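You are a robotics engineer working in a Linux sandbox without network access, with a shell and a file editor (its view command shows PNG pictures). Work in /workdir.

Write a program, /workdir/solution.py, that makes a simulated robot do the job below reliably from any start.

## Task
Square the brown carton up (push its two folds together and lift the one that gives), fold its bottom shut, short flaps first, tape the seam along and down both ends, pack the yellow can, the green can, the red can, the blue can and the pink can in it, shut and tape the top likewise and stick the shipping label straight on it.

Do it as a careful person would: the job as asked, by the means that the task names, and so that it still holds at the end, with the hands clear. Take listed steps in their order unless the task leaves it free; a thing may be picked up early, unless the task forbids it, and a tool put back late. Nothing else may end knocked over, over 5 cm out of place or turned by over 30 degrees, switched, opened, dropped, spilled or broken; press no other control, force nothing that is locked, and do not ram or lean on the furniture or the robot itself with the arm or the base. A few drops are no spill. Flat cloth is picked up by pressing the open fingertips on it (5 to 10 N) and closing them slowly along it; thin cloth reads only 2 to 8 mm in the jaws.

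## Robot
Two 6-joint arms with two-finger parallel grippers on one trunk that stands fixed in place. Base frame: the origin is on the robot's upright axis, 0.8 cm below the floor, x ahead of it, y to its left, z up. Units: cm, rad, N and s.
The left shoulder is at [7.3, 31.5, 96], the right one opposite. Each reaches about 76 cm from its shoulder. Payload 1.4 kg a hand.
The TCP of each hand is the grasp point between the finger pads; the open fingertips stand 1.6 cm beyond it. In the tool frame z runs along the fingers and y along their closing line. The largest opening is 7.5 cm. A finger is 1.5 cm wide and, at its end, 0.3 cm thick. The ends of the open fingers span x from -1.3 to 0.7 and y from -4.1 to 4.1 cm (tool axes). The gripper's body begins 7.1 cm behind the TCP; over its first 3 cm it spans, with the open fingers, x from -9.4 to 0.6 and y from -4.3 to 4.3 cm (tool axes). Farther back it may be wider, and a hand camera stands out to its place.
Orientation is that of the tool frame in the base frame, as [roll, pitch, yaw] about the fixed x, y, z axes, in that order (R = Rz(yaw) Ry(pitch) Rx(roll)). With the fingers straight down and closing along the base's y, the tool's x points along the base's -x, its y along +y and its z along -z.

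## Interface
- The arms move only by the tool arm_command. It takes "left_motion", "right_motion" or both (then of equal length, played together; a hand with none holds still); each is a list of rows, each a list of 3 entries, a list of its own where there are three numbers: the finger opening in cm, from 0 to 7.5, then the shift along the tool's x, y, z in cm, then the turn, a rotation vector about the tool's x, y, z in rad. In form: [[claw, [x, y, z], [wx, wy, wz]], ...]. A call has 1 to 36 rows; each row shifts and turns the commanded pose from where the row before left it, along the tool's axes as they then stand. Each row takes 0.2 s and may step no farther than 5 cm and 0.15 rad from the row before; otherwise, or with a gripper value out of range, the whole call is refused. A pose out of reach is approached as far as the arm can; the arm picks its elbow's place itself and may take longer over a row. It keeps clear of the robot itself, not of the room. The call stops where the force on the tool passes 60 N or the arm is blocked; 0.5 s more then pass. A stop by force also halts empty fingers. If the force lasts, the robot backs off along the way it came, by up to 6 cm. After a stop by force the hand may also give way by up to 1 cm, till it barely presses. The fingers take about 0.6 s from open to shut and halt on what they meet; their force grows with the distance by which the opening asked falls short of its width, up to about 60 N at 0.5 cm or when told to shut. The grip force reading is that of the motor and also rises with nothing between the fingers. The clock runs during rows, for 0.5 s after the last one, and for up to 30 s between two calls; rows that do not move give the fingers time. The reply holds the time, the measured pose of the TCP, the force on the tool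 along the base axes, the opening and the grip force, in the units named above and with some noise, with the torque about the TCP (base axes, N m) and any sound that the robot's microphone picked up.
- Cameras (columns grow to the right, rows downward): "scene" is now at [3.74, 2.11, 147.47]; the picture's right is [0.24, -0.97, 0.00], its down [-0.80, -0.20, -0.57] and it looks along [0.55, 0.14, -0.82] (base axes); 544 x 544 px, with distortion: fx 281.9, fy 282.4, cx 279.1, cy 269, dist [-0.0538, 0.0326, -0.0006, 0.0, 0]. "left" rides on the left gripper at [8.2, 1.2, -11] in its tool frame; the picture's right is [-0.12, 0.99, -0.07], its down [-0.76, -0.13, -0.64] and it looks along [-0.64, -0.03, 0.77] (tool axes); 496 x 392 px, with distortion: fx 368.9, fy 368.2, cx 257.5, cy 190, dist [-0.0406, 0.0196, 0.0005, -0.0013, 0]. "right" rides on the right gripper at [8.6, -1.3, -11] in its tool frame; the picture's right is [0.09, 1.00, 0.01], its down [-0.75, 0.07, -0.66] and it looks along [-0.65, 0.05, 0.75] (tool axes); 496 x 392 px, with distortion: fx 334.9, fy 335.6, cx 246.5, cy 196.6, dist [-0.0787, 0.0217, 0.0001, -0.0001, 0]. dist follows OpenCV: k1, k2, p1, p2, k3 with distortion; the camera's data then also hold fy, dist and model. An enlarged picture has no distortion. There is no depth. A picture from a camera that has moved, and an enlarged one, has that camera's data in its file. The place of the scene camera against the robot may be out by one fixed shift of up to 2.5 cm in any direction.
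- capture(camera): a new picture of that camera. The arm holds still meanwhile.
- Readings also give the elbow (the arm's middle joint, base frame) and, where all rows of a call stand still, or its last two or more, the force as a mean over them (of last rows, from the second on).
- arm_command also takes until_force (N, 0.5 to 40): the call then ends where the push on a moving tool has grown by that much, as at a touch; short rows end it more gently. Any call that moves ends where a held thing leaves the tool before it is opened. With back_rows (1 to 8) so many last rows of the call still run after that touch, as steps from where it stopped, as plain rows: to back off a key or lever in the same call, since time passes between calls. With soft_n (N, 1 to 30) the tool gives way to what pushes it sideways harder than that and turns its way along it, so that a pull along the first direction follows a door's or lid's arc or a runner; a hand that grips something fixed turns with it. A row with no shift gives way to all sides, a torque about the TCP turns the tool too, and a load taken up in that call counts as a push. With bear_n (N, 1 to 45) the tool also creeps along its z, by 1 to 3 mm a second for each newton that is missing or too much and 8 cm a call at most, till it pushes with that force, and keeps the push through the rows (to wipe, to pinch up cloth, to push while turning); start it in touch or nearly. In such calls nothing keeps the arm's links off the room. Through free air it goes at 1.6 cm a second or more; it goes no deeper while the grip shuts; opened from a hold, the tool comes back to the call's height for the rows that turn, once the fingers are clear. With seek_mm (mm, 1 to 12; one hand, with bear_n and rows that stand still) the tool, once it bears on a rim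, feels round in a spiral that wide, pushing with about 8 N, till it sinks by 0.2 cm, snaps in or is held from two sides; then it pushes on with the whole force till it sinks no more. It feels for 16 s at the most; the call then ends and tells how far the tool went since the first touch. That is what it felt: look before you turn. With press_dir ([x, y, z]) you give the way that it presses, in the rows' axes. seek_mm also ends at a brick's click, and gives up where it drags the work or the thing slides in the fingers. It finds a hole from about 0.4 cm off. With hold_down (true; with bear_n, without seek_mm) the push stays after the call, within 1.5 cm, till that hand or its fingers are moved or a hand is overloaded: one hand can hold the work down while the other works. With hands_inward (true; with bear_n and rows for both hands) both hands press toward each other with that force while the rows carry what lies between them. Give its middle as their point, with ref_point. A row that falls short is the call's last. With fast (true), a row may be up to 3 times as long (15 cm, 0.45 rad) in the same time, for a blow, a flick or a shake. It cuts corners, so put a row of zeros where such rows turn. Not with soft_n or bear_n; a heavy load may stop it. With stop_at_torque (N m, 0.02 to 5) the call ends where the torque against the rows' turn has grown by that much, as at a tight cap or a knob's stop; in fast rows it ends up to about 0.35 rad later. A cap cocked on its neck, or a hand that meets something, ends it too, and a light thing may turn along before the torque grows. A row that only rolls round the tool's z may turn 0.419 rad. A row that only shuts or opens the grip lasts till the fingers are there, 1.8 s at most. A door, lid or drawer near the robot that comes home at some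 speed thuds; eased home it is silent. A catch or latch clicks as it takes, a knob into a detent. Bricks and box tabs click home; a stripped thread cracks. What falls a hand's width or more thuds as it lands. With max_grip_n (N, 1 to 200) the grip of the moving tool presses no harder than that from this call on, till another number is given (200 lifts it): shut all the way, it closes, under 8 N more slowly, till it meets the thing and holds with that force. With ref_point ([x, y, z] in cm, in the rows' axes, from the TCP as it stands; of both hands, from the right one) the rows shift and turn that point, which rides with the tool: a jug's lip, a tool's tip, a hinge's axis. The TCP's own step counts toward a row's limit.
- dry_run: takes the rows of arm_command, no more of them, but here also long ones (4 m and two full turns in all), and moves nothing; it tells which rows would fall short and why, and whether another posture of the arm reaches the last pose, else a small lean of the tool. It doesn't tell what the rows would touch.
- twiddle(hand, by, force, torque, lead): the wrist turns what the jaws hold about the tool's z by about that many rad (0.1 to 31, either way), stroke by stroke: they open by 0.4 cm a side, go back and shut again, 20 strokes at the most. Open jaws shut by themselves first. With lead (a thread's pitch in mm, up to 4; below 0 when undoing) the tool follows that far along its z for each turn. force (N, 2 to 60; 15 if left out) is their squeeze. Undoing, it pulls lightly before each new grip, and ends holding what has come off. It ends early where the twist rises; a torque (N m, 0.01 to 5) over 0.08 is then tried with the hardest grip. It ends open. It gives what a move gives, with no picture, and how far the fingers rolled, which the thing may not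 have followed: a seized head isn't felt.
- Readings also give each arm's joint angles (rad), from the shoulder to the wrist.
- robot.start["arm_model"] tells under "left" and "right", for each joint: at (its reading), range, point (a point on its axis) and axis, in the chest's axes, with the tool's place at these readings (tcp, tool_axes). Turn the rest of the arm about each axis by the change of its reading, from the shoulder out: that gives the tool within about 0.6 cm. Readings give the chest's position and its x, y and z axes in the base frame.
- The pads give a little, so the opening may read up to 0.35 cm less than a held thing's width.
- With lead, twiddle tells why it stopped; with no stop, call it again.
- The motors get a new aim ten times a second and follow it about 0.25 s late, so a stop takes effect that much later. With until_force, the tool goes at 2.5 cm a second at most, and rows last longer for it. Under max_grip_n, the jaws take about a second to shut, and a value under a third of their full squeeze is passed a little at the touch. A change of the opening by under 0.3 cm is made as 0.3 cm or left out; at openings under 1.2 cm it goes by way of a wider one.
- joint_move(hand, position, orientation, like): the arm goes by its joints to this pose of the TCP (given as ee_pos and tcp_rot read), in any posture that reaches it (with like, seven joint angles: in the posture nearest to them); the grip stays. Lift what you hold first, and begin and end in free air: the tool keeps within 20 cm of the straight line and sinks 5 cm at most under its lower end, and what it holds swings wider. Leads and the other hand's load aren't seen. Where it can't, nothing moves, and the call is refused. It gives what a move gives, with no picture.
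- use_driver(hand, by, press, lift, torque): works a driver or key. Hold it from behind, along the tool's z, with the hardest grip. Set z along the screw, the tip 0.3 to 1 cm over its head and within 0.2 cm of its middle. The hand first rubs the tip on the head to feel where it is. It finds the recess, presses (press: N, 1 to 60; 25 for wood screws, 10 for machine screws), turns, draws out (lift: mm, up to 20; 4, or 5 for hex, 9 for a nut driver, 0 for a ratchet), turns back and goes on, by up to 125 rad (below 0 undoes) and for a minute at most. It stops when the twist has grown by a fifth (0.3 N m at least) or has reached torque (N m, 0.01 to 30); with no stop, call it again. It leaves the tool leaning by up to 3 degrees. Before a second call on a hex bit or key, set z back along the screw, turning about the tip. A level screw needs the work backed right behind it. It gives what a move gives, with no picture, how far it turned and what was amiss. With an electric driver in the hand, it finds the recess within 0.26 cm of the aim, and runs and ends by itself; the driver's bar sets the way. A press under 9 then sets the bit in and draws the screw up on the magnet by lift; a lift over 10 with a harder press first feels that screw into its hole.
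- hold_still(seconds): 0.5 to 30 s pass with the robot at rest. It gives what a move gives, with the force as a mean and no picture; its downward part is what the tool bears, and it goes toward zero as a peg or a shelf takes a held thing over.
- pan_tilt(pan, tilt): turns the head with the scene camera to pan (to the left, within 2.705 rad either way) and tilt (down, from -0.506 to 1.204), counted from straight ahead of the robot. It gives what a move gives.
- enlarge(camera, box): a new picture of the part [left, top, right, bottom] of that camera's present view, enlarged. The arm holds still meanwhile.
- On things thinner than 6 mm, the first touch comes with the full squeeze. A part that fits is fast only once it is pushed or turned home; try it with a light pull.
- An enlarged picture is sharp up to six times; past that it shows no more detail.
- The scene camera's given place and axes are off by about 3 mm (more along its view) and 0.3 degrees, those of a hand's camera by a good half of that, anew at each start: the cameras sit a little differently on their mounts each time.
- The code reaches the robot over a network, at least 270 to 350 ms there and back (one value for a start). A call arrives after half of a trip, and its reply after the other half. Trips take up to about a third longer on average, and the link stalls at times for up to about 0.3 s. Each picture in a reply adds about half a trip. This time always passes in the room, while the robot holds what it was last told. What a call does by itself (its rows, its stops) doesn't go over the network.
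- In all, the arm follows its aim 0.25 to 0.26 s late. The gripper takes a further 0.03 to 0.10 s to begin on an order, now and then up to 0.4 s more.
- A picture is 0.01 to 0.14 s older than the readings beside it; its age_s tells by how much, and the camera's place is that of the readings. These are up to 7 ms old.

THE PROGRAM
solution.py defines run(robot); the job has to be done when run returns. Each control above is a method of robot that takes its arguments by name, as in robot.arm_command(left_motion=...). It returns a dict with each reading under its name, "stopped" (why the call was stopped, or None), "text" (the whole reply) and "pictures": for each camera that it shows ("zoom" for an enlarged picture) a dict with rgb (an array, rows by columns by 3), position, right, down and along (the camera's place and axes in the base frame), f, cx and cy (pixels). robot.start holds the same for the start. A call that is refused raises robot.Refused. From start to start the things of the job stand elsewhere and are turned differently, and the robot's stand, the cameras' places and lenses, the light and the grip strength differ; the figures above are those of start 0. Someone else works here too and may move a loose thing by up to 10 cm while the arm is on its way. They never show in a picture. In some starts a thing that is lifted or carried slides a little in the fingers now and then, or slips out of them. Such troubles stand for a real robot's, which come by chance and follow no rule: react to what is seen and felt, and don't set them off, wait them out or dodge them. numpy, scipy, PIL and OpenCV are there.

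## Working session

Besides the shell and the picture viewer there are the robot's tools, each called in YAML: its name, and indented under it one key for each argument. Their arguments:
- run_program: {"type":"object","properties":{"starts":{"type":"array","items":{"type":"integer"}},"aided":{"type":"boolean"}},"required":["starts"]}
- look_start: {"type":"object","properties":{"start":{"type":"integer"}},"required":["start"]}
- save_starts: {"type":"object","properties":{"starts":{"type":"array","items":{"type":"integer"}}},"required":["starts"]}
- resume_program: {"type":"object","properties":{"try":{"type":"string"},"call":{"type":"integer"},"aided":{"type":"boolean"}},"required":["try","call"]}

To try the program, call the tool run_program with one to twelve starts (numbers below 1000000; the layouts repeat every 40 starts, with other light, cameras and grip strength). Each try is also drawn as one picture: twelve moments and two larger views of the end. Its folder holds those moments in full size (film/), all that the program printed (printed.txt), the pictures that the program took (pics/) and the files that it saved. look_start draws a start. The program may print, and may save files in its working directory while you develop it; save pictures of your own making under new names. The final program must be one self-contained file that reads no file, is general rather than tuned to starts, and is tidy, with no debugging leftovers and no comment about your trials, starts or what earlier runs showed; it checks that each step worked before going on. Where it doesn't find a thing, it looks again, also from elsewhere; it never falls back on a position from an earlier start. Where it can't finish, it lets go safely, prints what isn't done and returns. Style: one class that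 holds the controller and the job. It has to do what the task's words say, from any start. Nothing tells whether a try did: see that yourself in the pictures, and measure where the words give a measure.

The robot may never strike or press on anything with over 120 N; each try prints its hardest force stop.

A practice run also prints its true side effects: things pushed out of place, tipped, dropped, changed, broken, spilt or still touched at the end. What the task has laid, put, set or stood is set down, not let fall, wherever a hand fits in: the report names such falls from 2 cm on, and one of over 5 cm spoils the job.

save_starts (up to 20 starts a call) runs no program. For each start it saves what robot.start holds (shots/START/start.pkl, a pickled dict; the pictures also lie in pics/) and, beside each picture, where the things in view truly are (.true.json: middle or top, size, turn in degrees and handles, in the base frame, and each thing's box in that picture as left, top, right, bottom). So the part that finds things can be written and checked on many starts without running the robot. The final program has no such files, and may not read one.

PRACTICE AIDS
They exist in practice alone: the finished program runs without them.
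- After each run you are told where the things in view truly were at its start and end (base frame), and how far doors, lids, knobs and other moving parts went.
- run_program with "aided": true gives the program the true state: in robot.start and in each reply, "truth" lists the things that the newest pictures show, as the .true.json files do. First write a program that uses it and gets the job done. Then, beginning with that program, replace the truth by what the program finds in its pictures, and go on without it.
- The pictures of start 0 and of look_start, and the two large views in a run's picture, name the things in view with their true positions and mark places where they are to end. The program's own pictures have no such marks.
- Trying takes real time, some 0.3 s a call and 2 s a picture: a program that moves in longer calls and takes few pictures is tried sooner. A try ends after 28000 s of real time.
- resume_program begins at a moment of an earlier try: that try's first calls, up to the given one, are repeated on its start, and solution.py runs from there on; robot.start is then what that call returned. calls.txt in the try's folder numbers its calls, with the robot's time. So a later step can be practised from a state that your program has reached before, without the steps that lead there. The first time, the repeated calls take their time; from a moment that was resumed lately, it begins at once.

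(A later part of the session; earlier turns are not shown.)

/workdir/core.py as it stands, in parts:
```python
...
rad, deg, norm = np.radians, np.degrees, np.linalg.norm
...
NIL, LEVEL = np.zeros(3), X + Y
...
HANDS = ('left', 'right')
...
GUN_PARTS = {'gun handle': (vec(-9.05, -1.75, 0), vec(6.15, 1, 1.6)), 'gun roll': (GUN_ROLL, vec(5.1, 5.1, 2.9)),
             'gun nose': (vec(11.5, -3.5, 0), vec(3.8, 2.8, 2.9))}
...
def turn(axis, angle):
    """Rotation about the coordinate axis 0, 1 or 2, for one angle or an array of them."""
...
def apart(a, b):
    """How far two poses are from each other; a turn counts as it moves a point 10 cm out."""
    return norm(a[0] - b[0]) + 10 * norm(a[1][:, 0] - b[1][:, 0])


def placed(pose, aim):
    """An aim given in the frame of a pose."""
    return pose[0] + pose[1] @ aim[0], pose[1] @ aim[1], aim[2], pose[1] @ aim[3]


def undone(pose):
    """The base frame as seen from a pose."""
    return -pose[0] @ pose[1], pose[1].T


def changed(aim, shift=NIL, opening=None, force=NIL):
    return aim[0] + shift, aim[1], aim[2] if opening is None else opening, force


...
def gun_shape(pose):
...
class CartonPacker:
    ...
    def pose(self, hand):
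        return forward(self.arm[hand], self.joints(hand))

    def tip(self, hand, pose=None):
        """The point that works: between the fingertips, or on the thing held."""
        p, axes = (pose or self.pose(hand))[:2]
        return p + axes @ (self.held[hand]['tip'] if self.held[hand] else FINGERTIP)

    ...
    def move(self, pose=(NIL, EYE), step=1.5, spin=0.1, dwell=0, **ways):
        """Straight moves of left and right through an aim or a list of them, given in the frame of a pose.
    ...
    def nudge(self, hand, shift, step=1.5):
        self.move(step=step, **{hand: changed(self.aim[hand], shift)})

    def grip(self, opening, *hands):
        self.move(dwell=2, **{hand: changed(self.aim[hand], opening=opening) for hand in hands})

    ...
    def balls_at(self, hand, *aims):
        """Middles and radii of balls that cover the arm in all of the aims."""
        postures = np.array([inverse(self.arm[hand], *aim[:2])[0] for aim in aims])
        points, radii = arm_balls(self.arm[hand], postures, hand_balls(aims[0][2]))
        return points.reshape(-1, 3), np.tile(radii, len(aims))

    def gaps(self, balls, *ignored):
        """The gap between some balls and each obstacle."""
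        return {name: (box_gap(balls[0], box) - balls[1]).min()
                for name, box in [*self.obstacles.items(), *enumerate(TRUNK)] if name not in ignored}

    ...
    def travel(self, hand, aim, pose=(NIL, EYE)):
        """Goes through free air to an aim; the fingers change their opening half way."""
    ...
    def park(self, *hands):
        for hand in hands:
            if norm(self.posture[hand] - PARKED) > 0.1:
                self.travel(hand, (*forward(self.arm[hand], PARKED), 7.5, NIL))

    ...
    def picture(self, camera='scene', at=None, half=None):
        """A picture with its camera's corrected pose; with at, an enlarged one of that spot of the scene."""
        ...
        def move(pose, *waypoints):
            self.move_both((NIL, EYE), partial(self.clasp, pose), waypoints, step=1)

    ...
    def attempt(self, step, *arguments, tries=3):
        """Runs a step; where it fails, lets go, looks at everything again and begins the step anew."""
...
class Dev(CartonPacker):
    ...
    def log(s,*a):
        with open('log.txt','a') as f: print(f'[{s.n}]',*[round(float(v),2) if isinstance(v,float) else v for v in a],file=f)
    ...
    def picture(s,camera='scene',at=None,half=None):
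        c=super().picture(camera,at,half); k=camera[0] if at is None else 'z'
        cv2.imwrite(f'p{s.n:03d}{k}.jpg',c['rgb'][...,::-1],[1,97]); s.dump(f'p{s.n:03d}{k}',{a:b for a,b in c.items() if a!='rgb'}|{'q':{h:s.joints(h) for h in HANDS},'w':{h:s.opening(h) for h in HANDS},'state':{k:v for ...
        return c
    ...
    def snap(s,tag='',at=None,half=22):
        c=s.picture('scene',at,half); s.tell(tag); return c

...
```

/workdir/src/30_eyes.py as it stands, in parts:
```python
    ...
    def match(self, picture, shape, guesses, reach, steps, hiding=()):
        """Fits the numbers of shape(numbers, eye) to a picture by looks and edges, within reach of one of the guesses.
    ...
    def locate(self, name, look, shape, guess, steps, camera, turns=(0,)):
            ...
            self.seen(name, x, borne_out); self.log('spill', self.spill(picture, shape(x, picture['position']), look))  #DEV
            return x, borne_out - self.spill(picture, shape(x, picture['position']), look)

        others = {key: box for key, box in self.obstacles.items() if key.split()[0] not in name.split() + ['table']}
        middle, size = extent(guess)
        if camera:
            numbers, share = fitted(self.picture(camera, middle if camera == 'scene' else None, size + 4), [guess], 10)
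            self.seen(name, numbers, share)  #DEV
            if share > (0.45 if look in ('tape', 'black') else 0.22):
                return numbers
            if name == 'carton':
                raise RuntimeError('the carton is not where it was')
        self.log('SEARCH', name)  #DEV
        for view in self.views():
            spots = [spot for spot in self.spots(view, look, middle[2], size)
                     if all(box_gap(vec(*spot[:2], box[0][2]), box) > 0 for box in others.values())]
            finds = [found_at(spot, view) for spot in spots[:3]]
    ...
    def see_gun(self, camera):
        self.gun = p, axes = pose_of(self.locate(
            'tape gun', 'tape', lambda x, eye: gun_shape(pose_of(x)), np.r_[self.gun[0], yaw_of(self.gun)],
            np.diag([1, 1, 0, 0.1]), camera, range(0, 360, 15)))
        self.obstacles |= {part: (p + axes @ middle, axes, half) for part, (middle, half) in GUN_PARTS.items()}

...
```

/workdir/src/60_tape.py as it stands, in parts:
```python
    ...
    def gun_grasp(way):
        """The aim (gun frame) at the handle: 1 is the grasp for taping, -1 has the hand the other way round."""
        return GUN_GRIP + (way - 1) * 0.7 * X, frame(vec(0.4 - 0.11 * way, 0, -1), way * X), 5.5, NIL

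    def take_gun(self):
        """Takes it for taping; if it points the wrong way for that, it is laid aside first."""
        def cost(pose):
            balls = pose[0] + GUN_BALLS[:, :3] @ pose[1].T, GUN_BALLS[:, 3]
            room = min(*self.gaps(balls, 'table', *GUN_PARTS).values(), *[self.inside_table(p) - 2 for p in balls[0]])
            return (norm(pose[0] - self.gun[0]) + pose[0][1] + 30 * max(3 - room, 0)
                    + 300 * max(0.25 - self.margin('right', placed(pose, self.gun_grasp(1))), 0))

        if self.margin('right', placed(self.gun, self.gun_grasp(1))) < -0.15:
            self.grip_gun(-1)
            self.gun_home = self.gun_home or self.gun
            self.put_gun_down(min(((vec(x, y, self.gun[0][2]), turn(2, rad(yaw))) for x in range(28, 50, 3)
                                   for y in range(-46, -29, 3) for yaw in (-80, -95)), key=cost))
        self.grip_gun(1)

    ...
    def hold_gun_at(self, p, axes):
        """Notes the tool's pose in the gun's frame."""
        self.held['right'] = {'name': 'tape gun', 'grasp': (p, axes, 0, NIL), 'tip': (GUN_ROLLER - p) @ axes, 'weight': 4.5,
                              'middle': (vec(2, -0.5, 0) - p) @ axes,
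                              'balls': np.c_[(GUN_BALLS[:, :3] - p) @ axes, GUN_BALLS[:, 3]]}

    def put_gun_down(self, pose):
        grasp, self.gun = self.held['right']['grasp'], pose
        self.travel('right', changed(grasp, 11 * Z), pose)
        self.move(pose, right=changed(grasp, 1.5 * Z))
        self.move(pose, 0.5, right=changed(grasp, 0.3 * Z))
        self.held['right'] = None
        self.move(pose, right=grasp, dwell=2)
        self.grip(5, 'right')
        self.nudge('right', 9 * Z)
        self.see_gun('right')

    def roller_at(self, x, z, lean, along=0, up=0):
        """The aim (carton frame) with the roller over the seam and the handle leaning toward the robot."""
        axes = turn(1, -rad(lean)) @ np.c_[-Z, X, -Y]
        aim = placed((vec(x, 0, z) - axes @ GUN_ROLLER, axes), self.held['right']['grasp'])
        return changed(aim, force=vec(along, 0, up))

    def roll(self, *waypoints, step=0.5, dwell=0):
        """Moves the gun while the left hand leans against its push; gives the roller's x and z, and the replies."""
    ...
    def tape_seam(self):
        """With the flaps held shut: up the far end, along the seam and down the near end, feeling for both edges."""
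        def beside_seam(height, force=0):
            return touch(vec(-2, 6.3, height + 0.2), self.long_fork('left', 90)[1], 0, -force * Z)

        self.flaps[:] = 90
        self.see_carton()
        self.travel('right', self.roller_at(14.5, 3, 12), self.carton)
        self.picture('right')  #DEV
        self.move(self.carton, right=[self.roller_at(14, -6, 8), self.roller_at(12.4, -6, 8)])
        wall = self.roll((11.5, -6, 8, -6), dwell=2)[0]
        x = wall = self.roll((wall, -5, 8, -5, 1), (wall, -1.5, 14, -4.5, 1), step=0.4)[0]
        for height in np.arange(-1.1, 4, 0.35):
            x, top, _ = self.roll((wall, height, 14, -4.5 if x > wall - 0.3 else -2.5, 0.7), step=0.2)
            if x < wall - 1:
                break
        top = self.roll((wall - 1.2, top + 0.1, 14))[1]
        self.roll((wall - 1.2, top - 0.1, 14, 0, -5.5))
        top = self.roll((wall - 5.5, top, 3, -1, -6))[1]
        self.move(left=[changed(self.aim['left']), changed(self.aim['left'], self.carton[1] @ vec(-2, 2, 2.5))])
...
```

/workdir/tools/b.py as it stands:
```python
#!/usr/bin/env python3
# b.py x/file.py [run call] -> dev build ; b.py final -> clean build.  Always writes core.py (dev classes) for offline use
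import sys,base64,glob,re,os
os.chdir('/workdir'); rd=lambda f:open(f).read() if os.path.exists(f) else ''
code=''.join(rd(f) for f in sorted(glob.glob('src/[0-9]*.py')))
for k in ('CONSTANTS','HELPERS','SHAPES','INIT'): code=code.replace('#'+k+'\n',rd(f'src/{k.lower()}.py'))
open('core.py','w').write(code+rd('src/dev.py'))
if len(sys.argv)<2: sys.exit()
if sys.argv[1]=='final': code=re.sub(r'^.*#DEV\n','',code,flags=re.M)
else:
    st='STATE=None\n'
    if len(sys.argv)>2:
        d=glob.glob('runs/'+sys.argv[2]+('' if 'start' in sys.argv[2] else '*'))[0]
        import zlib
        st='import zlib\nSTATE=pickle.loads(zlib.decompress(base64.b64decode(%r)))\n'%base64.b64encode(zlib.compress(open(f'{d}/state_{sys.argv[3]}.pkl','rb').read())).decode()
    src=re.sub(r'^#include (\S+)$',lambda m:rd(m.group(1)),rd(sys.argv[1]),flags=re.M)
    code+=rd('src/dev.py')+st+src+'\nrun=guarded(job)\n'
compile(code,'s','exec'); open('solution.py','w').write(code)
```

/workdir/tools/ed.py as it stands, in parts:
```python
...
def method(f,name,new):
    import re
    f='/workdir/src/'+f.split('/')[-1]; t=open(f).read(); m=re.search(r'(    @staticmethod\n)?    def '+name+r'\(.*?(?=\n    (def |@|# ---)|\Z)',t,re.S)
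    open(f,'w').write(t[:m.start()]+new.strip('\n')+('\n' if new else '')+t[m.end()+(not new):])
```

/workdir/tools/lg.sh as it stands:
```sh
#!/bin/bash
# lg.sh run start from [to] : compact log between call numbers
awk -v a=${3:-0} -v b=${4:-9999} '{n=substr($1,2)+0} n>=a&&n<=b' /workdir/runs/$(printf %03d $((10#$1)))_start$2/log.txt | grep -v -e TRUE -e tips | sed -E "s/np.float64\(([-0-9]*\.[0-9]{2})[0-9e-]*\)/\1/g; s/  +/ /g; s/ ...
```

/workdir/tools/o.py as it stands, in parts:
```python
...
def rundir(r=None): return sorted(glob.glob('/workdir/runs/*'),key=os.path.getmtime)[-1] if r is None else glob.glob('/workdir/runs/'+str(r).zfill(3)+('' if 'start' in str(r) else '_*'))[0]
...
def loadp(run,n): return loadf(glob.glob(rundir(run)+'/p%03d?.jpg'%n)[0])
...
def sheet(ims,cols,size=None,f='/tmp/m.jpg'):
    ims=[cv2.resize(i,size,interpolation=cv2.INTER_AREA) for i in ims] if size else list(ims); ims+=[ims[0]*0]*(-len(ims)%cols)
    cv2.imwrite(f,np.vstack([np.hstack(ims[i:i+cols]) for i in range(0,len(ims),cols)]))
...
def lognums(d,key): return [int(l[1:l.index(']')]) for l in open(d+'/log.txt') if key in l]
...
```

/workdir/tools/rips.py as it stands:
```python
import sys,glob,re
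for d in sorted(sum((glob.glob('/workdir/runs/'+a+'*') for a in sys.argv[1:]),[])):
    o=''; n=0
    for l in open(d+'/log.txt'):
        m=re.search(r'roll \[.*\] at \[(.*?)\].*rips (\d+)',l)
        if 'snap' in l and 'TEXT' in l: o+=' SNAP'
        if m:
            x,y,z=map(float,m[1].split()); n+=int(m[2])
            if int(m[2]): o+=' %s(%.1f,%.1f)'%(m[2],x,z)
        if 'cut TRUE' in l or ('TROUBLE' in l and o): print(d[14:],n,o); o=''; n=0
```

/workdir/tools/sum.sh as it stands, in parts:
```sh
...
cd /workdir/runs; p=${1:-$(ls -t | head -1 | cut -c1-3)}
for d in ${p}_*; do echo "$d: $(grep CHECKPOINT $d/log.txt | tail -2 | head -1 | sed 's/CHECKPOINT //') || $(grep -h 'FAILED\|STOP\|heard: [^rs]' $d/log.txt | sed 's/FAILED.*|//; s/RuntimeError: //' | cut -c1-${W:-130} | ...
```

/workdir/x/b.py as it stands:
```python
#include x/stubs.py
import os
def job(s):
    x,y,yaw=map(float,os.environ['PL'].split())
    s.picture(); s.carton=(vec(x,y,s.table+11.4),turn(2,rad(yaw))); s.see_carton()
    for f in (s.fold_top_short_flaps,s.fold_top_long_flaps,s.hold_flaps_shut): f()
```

```bash
cd /workdir && cat > /tmp/e.py <<'E'
import sys; sys.path.insert(0,'tools'); from ed import *
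F='src/60_tape.py'
method(F,'grip_gun','''    def crowding(self, aim):
        """By how much the right hand comes too close to the trunk."""
        return np.clip(2.3 - self.gaps(self.balls_at('right', changed(aim, opening=5.5)))[0], 0, 3.2)

    def grip_gun(self, way):
        p, axes, opening, _ = grasp = self.gun_grasp(way)
        for _ in range(4):
            before = self.gun
            aim = p, turn(0, self.crowding(placed(before, grasp)) / 8 * before[1][1, 0]) @ axes, opening, NIL
            self.travel('right', changed(aim, 9 * Z), self.gun)
            self.see_gun('right')
            if apart(self.gun, before) < 2 and self.aim['right'][2] == opening:
                self.move(self.gun, 2, right=[changed(aim, 5 * Z), aim])
                self.grip(0, 'right')
                if 1.5 < self.opening('right') < 3.2:
                    self.hold_gun_at(p, axes)
                    for part in GUN_PARTS:
                        del self.obstacles[part]
                    self.nudge('right', 12 * Z)
                    return
                self.grip(opening, 'right')
                self.nudge('right', 9 * Z)
        raise RuntimeError('the tape gun could not be gripped')
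''')
sub(F,'''    def put_gun_down(self, pose):
        grasp, self.gun = self.held['right']['grasp'], pose
''','''    def see_gun_in_hand(self):
        """Notes how far the gun has pivoted between the fingers, which takes its roller off the seam."""
        def shape(x, eye):
            return gun_shape(placed(self.pose('right'), (*undone((p, turn(1, x[3]) @ axes)), 0, NIL)))[:4]

        (p, axes, _, _), roller = self.held['right']['grasp'], self.tip('right')
        self.held['right'] = None
        numbers, share = self.match(self.picture(at=roller, half=14), shape, [np.r_[roller, a] for a in (0, -0.15, 0.15)],
                                    0, np.diag([0, 0, 0, 0.1]))
        self.log('pivot', deg(numbers[3]), share)  #DEV
        self.hold_gun_at(p, turn(1, numbers[3]) @ axes)

    def put_gun_down(self, pose):
        grasp = self.held['right']['grasp']
        self.gun = pose = pose[0] + self.crowding(placed(pose, grasp)) * X, pose[1]
''','''        self.picture('right')  #DEV
        self.move(self.carton, right=[self.roller_at(14, -6, 8), self.roller_at(12.4, -6, 8)])
        wall = self.roll((11.5, -6, 8, -6), dwell=2)[0]
''','''        self.see_gun_in_hand()
        self.move(self.carton, right=[self.roller_at(14, -6, 8), self.roller_at(12.4, -6, 8)])
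        wall = self.roll((11.5, -6, 8, -6), dwell=2)[0]
''')
sub('src/30_eyes.py',"share > (0.45 if look in ('tape', 'black') else 0.22)","share > {'card': 0.15, 'tape': 0.45, 'black': 0.45}.get(look, 0.22)")
E
python3 /tmp/e.py; for s in 120 123 130 131 121 124; do echo == $s; awk '/CHECKPOINT room/{f=1} f&&/level|seated|lifted|TROUBLE|104 T/{print} /CHECKPOINT stand/{exit}' runs/095_start$s/log.txt | sed 's/np.float64//g;s/  */ /g;s/\[ /[/g;s/\([0-9]\.[0-9][0-9]\)[0-9]*/\1/g' | cut -c1-175; done; cat > x/t.py <<'E'
def job(s):
    for k in range(2):
        s.attempt(s.tape); s.park(*HANDS); s.snap('end',s.carton[0],16)
E
python3 tools/b.py x/t.py 095_start139 228
```

```text
== 120
[122] level 75.05 {'left': (0.07), 'right': (-0.07)}
[125] seated | l [42.1 20.8 75.3] lag [-0.1 -0. 0.1] F [-1. -9. -3.] w 0.0 | r [38.7 -14.7 75.6] lag [-0.2 0.1 -0.1] F [1. 8. 0.] w 0.0
[127] lifted 0.3 | l [42.3 21.5 75.2] lag [0.1 0.6 0.1] F [-1. -11. -5.] w 0.0 | r [39.7 -12.5 84.7] lag [0.4 -2.7 -1.5] F [1. 18. -4.] w 0.0
[128] TROUBLE the fold does not give
[153] level 75.07 {'left': (0.07), 'right': (-0.07)}
[156] seated | l [41.6 20.8 75.3] lag [-0.1 -0.1 0.1] F [-1. -9. -3.] w 0.0 | r [37.7 -14.7 75.7] lag [-0.3 0.1 -0.1] F [1. 8. 0.] w 0.0
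[158] lifted 3.3 | l [41.6 20.7 75.3] lag [-0.1 -0.1 0.1] F [-1. -8. -2.] w 0.0 | r [38.7 -9.3 87.1] lag [0.2 0.5 0.8] F [1. 7. -4.] w 0.0
[160] 104 TRUE lewa=109 ([41.6, 10.0, 75.1], -95.0, 1) [36.7, 10.3, 82.8]
== 123
[125] level 74.19 {'left': (0.01), 'right': (-0.01)}
[128] seated | l [42.9 18.3 74.4] lag [-0. 0. 0.2] F [-2. -9. -3.] w 0.0 | r [33.7 -16.2 74.6] lag [-0.5 0.2 -0.1] F [2. 7. 1.] w 0.0
[130] lifted 0.2 | l [43.9 19.5 74.4] lag [0.9 1.2 0.2] F [-3. -12. -5.] w 0.0 | r [33.9 -13.4 83.3] lag [-1.5 -1.8 -1.9] F [4. 13. -1.] w 0.0
[131] TROUBLE the fold does not give
[154] level 74.24 {'left': (0.03), 'right': (-0.03)}
[157] seated | l [43. 18.8 74.4] lag [-0.2 0.1 0.1] F [-2. -9. -3.] w 0.0 | r [33.5 -15.6 74.7] lag [-0.4 0.2 -0.1] F [2. 8. 0.] w 0.0
[159] lifted 3.2 | l [43.2 18.8 74.4] lag [-0. 0.1 0.1] F [-2. -8. -3.] w 0.0 | r [35.3 -10.5 86. ] lag [0.2 0.5 0.7] F [2. 8. -6.] w 0.0
[161] 104 TRUE lewa=108 ([40.0, 8.9, 74.5], -105.0, 1) [35.2, 10.0, 82.1]
== 130
[141] level 74.68 {'left': (-0.14), 'right': (0.14)}
[144] seated | l [43.1 16. 74.7] lag [-0. 0. 0.2] F [-2. -9. -3.] w 0.0 | r [32.8 -18.2 75.2] lag [-0.4 0.2 -0.1] F [2. 7. 1.] w 0.0
[146] lifted 0.4 | l [44.1 17.2 74.7] lag [1. 1.2 0.2] F [-4. -12. -5.] w 0.0 | r [33.6 -15. 84.6] lag [-1. -1.4 -1.2] F [5. 14. -4.] w 0.0
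[147] TROUBLE the fold does not give
[170] level 74.74 {'left': (-0.14), 'right': (0.14)}
[173] seated | l [42.9 15.6 74.7] lag [0.1 0. 0.1] F [-3. -9. -3.] w 0.0 | r [32.9 -18.7 75.4] lag [-0.3 0.2 0. ] F [2. 7. 1.] w 0.0
[175] lifted 3.0 | l [43. 15.7 74.7] lag [0.1 0.2 0.1] F [-3. -8. -3.] w 0.0 | r [34.7 -13.6 86.6] lag [0.2 0.6 0.7] F [2. 7. -4.] w 0.0
[177] 104 TRUE lewa=108 ([41.0, 5.7, 74.9], -105.0, 1) [36.2, 6.9, 82.6]
== 131
[132] level 73.36 {'left': (-0.14), 'right': (0.14)}
[135] seated | l [40.3 12.4 73.3] lag [-0.2 -0.1 0.1] F [-0. -9. -4.] w 0.0 | r [40. -23.2 73.9] lag [-0.1 0.1 0. ] F [-0. 9. -0.] w 0.0
[137] lifted 5.9 | l [39.9 10.9 73.6] lag [-0.6 -1.5 0.4] F [1. -1. 2.] w 0.0 | r [39.8 -16.6 84.9] lag [-0.4 1.8 0.4] F [0. -0. 2.] w 0.0
[139] 104 TRUE lewa=2 None [35.4, 10.6, 86.1]
[143] TROUBLE the carton does not stay open
[169] level 73.37 {'left': (-0.15), 'right': (0.15)}
[172] seated | l [39.7 12.7 73.3] lag [-0.4 -0.1 0.1] F [0. -9. -4.] w 0.0 | r [40.3 -22.9 74.3] lag [-0.1 0. 0. ] F [-0. 9. 0.] w 0.0
[174] lifted 3.0 | l [39.9 12.6 73.3] lag [-0.2 -0.2 0.1] F [-0. -7. -3.] w 0.0 | r [40.2 -17.8 85.2] lag [-0.2 0.2 0.4] F [0. 8. -4.] w 0.0
[176] 104 TRUE lewa=110 ([40.1, 2.3, 73.4], -89.0, 1) [35.2, 2.1, 81.1]
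== 121
[150] level 74.46 {'left': (0.00), 'right': (-0.00)}
[153] seated | l [40.2 26. 74.6] lag [-0. -0.1 0.1] F [-1. -8. -3.] w 0.0 | r [39.7 -9.7 75.2] lag [-0.1 -0.1 0.2] F [0. 9. -0.] w 0.0
[155] lifted 3.3 | l [40.2 26. 74.6] lag [-0. -0.1 0.1] F [-1. -8. -3.] w 0.0 | r [40.1 -4.2 86.4] lag [0.2 0.5 1. ] F [-0. 8. -4.] w 0.0
[157] 104 TRUE lewa=110 ([39.6, 15.6, 74.7], -91.0, 1) [34.6, 15.6, 82.4]
== 124
[126] level 73.13 {'left': (0.04), 'right': (-0.04)}
[129] seated | l [43.5 14. 73.3] lag [-0.2 -0.2 0.1] F [-1. -8. -3.] w 0.0 | r [41.4 -21.7 73.7] lag [-0.2 -0.1 -0.1] F [1. 10. -1.] w 0.0
[131] lifted 3.2 | l [43.4 14. 73.3] lag [-0.3 -0.2 0.1] F [-1. -7. -3.] w 0.0 | r [41.8 -16.3 84.9] lag [-0. 0.3 0.6] F [1. 9. -5.] w 0.0
[133] 104 TRUE lewa=110 ([42.8, 4.0, 73.5], -93.0, 1) [37.9, 4.1, 81.2]
```

resume_program:
  try: "095_start139"
  call: 228
  aided: true

```text
start 139: the program ran to its end; ended at 678 s after 88 calls; force stops 0; side effects: none; picture: runs/099_start139/film.png
truly, at the start (base frame, cm): brown carton middle [45.9, 1.6, 74.5], turned -95.0 degrees; yellow can middle [52.4, 33.9, 78.7], turned 72.0 degrees; brown carton inside top [41.0, 2.0, 82.1], turned -95.0 degrees; green can middle [39.0, 21.6, 78.7], turned -72.0 degrees; red can middle [26.9, 20.3, 78.7], turned 88.0 degrees; blue can middle [26.4, 32.4, 78.7], turned 17.0 degrees; pink can middle [41.0, 28.8, 78.7], turned -141.0 degrees; shipping label middle [45.3, -37.5, 81.8], turned -120.0 degrees; red tape gun middle [24.7, -37.5, 77.2], turned -88.0 degrees; label feeder middle [47.6, -38.8, 78.0], turned -120.0 degrees; brown carton left bottom flap middle [37.3, 5.4, 75.1], turned to 0.0 degrees (shut 90.0, open 0.0); brown carton front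 bottom flap middle [36.6, 2.5, 74.5], turned to 0.0 degrees (shut 90.0, open 0.0); brown carton left wall middle [46.2, 4.6, 75.1], turned to 2.0 degrees (shut 90.0, open 0.0); brown carton right bottom flap middle [35.3, -15.5, 74.7], turned to -0.0 degrees (shut 90.0, open 0.0); brown carton back bottom flap middle [35.2, -12.5, 75.4], turned to 0.0 degrees (shut 90.0, open 0.0); brown carton right wall middle [44.2, -16.4, 74.7], turned to 2.0 degrees (shut 90.0, open 0.0)
truly, at the end (base frame, cm): brown carton middle [37.8, -7.3, 87.4], turned -17.0 degrees; yellow can middle [52.4, 33.9, 78.7], turned 72.0 degrees; brown carton inside top [40.0, 0.1, 92.4], turned -17.0 degrees; green can middle [29.1, 44.2, 78.7], turned -62.0 degrees; red can middle [39.2, 44.7, 78.7], turned 108.0 degrees; blue can middle [26.4, 32.4, 78.7], turned 17.0 degrees; pink can middle [41.4, 34.3, 78.7], turned 89.0 degrees; shipping label middle [45.3, -37.5, 81.8], turned -120.0 degrees; red tape gun middle [26.3, -36.6, 77.2], turned -86.0 degrees; label feeder middle [47.6, -38.8, 78.0], turned -120.0 degrees
truly, parts that move: brown carton left bottom flap turns from 90 (shut) to 0 (open) degrees: 0 at the start, -0.6 to 163.1 on the way, 94.3 at the end; brown carton front bottom flap turns from 90 (shut) to 0 (open) degrees: 0 at the start, -14 to 90.4 on the way, 90.4 at the end; brown carton left wall turns from 90 (shut) to 0 (open) degrees: 2 at the start, 2 to 135 on the way, 87.4 at the end; brown carton right bottom flap turns from 90 (shut) to 0 (open) degrees: -0 at the start, -7.2 to 160.4 on the way, 93.7 at the end; brown carton back bottom flap turns from 90 (shut) to 0 (open) degrees: 0 at the start, -12.3 to 90.4 on the way, 90.4 at the end; brown carton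 right wall turns from 90 (shut) to 0 (open) degrees: 2 at the start, 2 to 135 on the way, 87.4 at the end; brown carton back wall turns from 90 (shut) to 0 (open) degrees: 178 at the start, 45 to 178 on the way, 92.6 at the end; brown carton back top flap turns from 90 (shut) to 0 (open) degrees: 0 at the start, 0 to 1.2 on the way, 1 at the end
```

```bash
cd /workdir && grep -v " roll " runs/099_start139/log.txt | cut -c1-150; python3 tools/rips.py 099; rm -f /tmp/m.jpg && cat > /tmp/a.py <<'E'
import sys; sys.path.insert(0,"/workdir/tools"); from o import *
g=lambda r,n:np.uint8(255*(loadp(r,n)['rgb'][...,::-1]/255.)**0.8)
d=rundir('099'); sheet([g('099',n) for n in lognums(d,'pivot')[:1]+lognums(d,'end TRUE')],3,(520,520))
E
python3 /tmp/a.py
```

```text
[228] CHECKPOINT tape  t 457.1
[230] see tape gun [ 24.5 -37.8  77.  -88. ] 0.97 off [-0.2 -0.3 -0.2  0.3]
[235] see carton [ 40.7   0.2  92.7 -16.   86.   95.   95.   50.   47. ] 0.85 T bb49 fb53 lb94 lw87 rb94
[236] expect the long flaps do not go down [-0.3  0.2 -0.3]
[237] see carton [ 40.7   0.4  92.7 -17.   86.   90.   90.   90.   90. ] 0.84 T bb90 fb90 lb94 lw87 rb94
[239] pivot -2.98 0.72
[253] hold2 TRUE babo=90 frbo=90 lebo=94 lewa=87 ribo=94 ([37.9, -7.0, 87.4], -17.0, 90) [40.1, 0.3, 92.4]
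[254] TEXT heard: snap, rip, rip, rip, rip
[259] TEXT heard: snap
[261] cut TRUE babo=90 frbo=90 lebo=94 lewa=87 ribo=94 ([37.9, -7.2, 87.4], -17.0, 90) [40.1, 0.2, 92.4]
[269] see tape gun [ 26.1 -37.4  77.  -86. ] 0.99 off [-0.  -0.4 -0.2 -0.1]
[272] end TRUE  ([37.8, -7.3, 87.4], -17.0, 90) [40.0, 0.1, 92.4]
[272] CHECKPOINT tape  t 566.0
[274] see tape gun [ 26.  -37.3  77.  -86. ] 0.98 off [-0.1 -0.3 -0.2  0.1]
[279] see carton [ 40.6   0.3  92.7 -17.   86.   90.   90.   90.   90. ] 0.88 T bb90 fb90 lb94 lw87 rb94
[280] expect the long flaps do not go down [-0.9  0.6 -0.3]
[281] see carton [ 40.7   0.3  92.7 -17.   86.   90.   90.   90.   90. ] 0.84 T bb90 fb90 lb94 lw87 rb94
[283] pivot -2.81 0.72
[297] hold2 TRUE babo=90 frbo=90 lebo=94 lewa=87 ribo=94 ([37.8, -7.1, 87.4], -17.0, 90) [40.1, 0.2, 92.4]
[303] TEXT heard: snap
[305] cut TRUE babo=90 frbo=90 lebo=94 lewa=87 ribo=94 ([37.8, -7.2, 87.4], -17.0, 90) [40.1, 0.2, 92.4]
[313] see tape gun [ 26.2 -37.   77.  -85. ] 0.98 off [-0.1 -0.4 -0.2  1. ]
[316] end TRUE  ([37.8, -7.3, 87.4], -17.0, 90) [40.0, 0.1, 92.4]
[316] CHECKPOINT end t 677.3
099_start139 10  1(11.3,-5.8) 2(11.5,-1.0) SNAP 6(-10.2,1.0) 1(-11.6,-5.3) SNAP
099_start139 13  1(11.3,-5.8) 2(11.6,-1.1) 1(11.0,0.3) 1(5.3,1.0) 7(-10.3,1.1) 1(-11.6,-5.3) SNAP
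```

View /tmp/m.jpg

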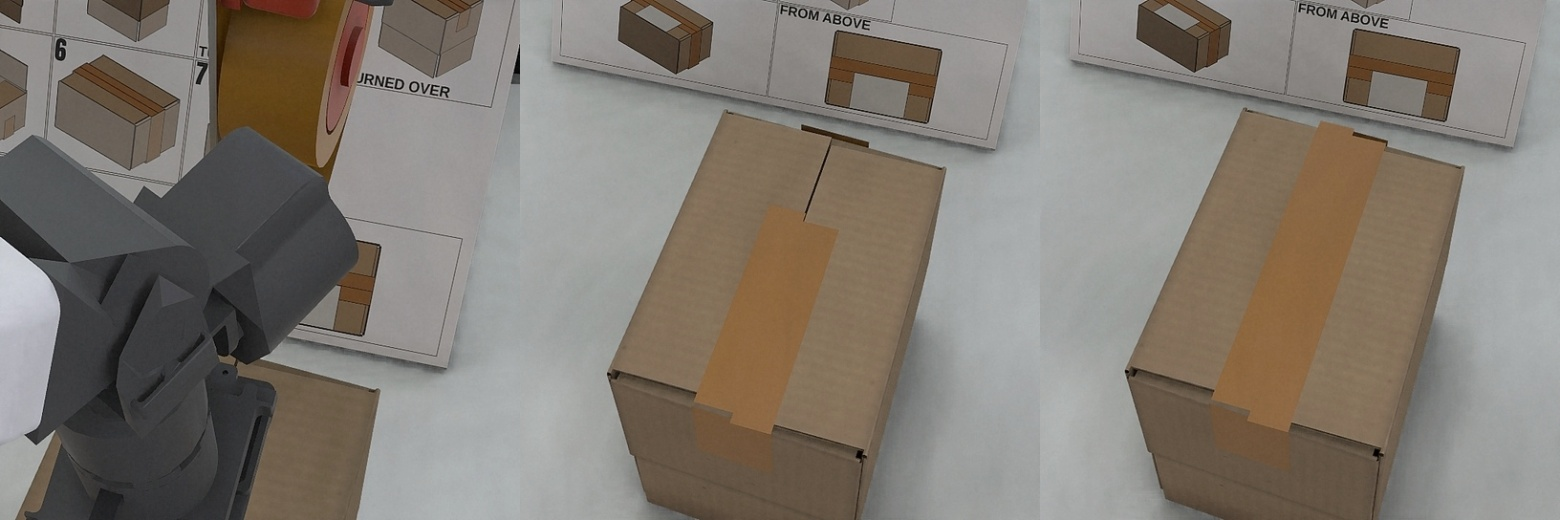

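```bash
cd /workdir && W=130 tools/lg.sh 099 139 240 254 | grep roll; echo; W=130 tools/lg.sh 099 139 284 298 | grep roll; echo; for f in runs/095*/log.txt; do grep -h "roll \[.* 3\.  *-1\.  *-6" $f; done | sed 's/  */ /g' | cut -c1-110; rm -f /tmp/m.jpg;  cat > /tmp/a.py <<'E'
import sys; sys.path.insert(0,"/workdir/tools"); from o import *
g=lambda r,n:np.uint8(255*(loadp(r,n)['rgb'][...,::-1]/255.)**0.7)
sheet([g('099',253)[20:320,150:450],g('099',297)[20:320,150:450],g('099',274)[:,50:442]],3,(520,520))
E
python3 /tmp/a.py
```

```text
[241] roll [11.5 -6 8 -6] at [11.34 0.08 -5.79] F [-6 0 -2] lean 8 rips 1
[242] roll [11.34 -1.5 14 -4.5 1] at [11.54 0.4 -0.96] F [-4 -0 0] lean 15 rips 2
[243] roll [11.54 -1.1 14 -4.5 0.7] at [11.44 0.39 -0.68] F [-5 -1 2] lean 15 rips 0
[244] roll [11.54 -0.75 14 -4.5 0.7] at [11.42 0.44 -0.45] F [-5 -2 2] lean 15 rips 0
[245] roll [11.54 -0.4 14 -4.5 0.7] at [10.85 0.38 0.54] F [-4 0 -1] lean 14 rips 0
[246] roll [11.54 -0.05 14 -2.5 0.7] at [10.74 0.44 0.85] F [-2 0 -1] lean 14 rips 0
[247] roll [11.54 0.3 14 -2.5 0.7] at [9.6 0.54 1.02] F [-1 0 -1] lean 12 rips 0
[248] roll [10.34 1.12 14] at [10.09 0.11 1.5] F [0 0 -1] lean 14 rips 0
[249] roll [10.34 1.4 14 0 -5.5] at [9.42 -0.5 0.88] F [0 -0 -5] lean 13 rips 0
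[250] roll [6.04 1.5 3 -1 -6] at [5.04 -0.36 0.9] F [-1 -0 -5] lean 1 rips 0

[285] roll [11.5 -6 8 -6] at [11.34 0.16 -5.78] F [-6 0 -1] lean 8 rips 1
[286] roll [11.34 -1.5 14 -4.5 1] at [11.59 0.59 -1.05] F [-5 -1 1] lean 15 rips 2
[287] roll [11.59 -1.1 14 -4.5 0.7] at [11.47 0.65 -0.81] F [-5 -2 3] lean 15 rips 0
[288] roll [11.59 -0.75 14 -4.5 0.7] at [11.39 0.61 -0.26] F [-5 -1 2] lean 15 rips 0
[289] roll [11.59 -0.4 14 -4.5 0.7] at [10.99 0.86 0.32] F [-4 -1 1] lean 14 rips 1
[290] roll [11.59 -0.05 14 -2.5 0.7] at [10.71 0.74 0.89] F [-2 -0 -0] lean 14 rips 0
[291] roll [11.59 0.3 14 -2.5 0.7] at [10.4 0.7 1.01] F [-2 -1 -0] lean 13 rips 0
[292] roll [10.39 1.11 14] at [10.27 0.45 1.25] F [-0 -1 0] lean 14 rips 0
[293] roll [10.39 1.15 14 0 -5.5] at [10.11 0.19 0.93] F [-0 -1 -5] lean 14 rips 0
[294] roll [6.09 1.25 3 -1 -6] at [5.29 -0.11 0.97] F [-1 -1 -5] lean 2 rips 1

[258] roll [ 5.97 1.68 3. -1. -6. ] at [ 5.26 -0.13 1.29] F [-1. 1. -6.] lean 1 rips 1
[262] roll [ 6.17 1.08 3. -1. -6. ] at [ 5.75 -0.17 0.79] F [-1. -0. -6.] lean 2 rips 1
[477] roll [ 5.98 1.04 3. -1. -6. ] at [ 5.47 -0.08 0.65] F [-1. -0. -5.] lean 2 rips 1
[235] roll [ 6.27 1.42 3. -1. -6. ] at [ 5.69 -0.05 1.2 ] F [-1. -0. -5.] lean 2 rips 1
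[478] roll [ 6.04 1.33 3. -1. -6. ] at [5.62 0.1 1.05] F [-1. -1. -5.] lean 2 rips 1
[236] roll [ 5.98 1.15 3. -1. -6. ] at [5.57 0.02 1. ] F [-1. -1. -5.] lean 3 rips 1
[281] roll [ 5.97 1.77 3. -1. -6. ] at [ 5.09 -0.07 1.51] F [-1. -1. -5.] lean 2 rips 0
[334] roll [ 5.9 1.71 3. -1. -6. ] at [ 4.56 -0.25 1.2 ] F [-1. 0. -5.] lean 4 rips 1
[279] roll [ 5.78 2.26 3. -1. -6. ] at [ 4.86 -0.12 1.75] F [-1. -0. -6.] lean 1 rips 1
[257] roll [ 6.38 1.85 3. -1. -6. ] at [ 5.86 -0.13 1.54] F [-1. 0. -6.] lean 2 rips 1
[505] roll [ 6.18 1.38 3. -1. -6. ] at [5.81 0.17 1.22] F [-1. -1. -5.] lean 3 rips 1
[245] roll [ 6. 1.86 3. -1. -6. ] at [ 5.03 -0.27 1.34] F [-1. 0. -5.] lean 1 rips 1
```

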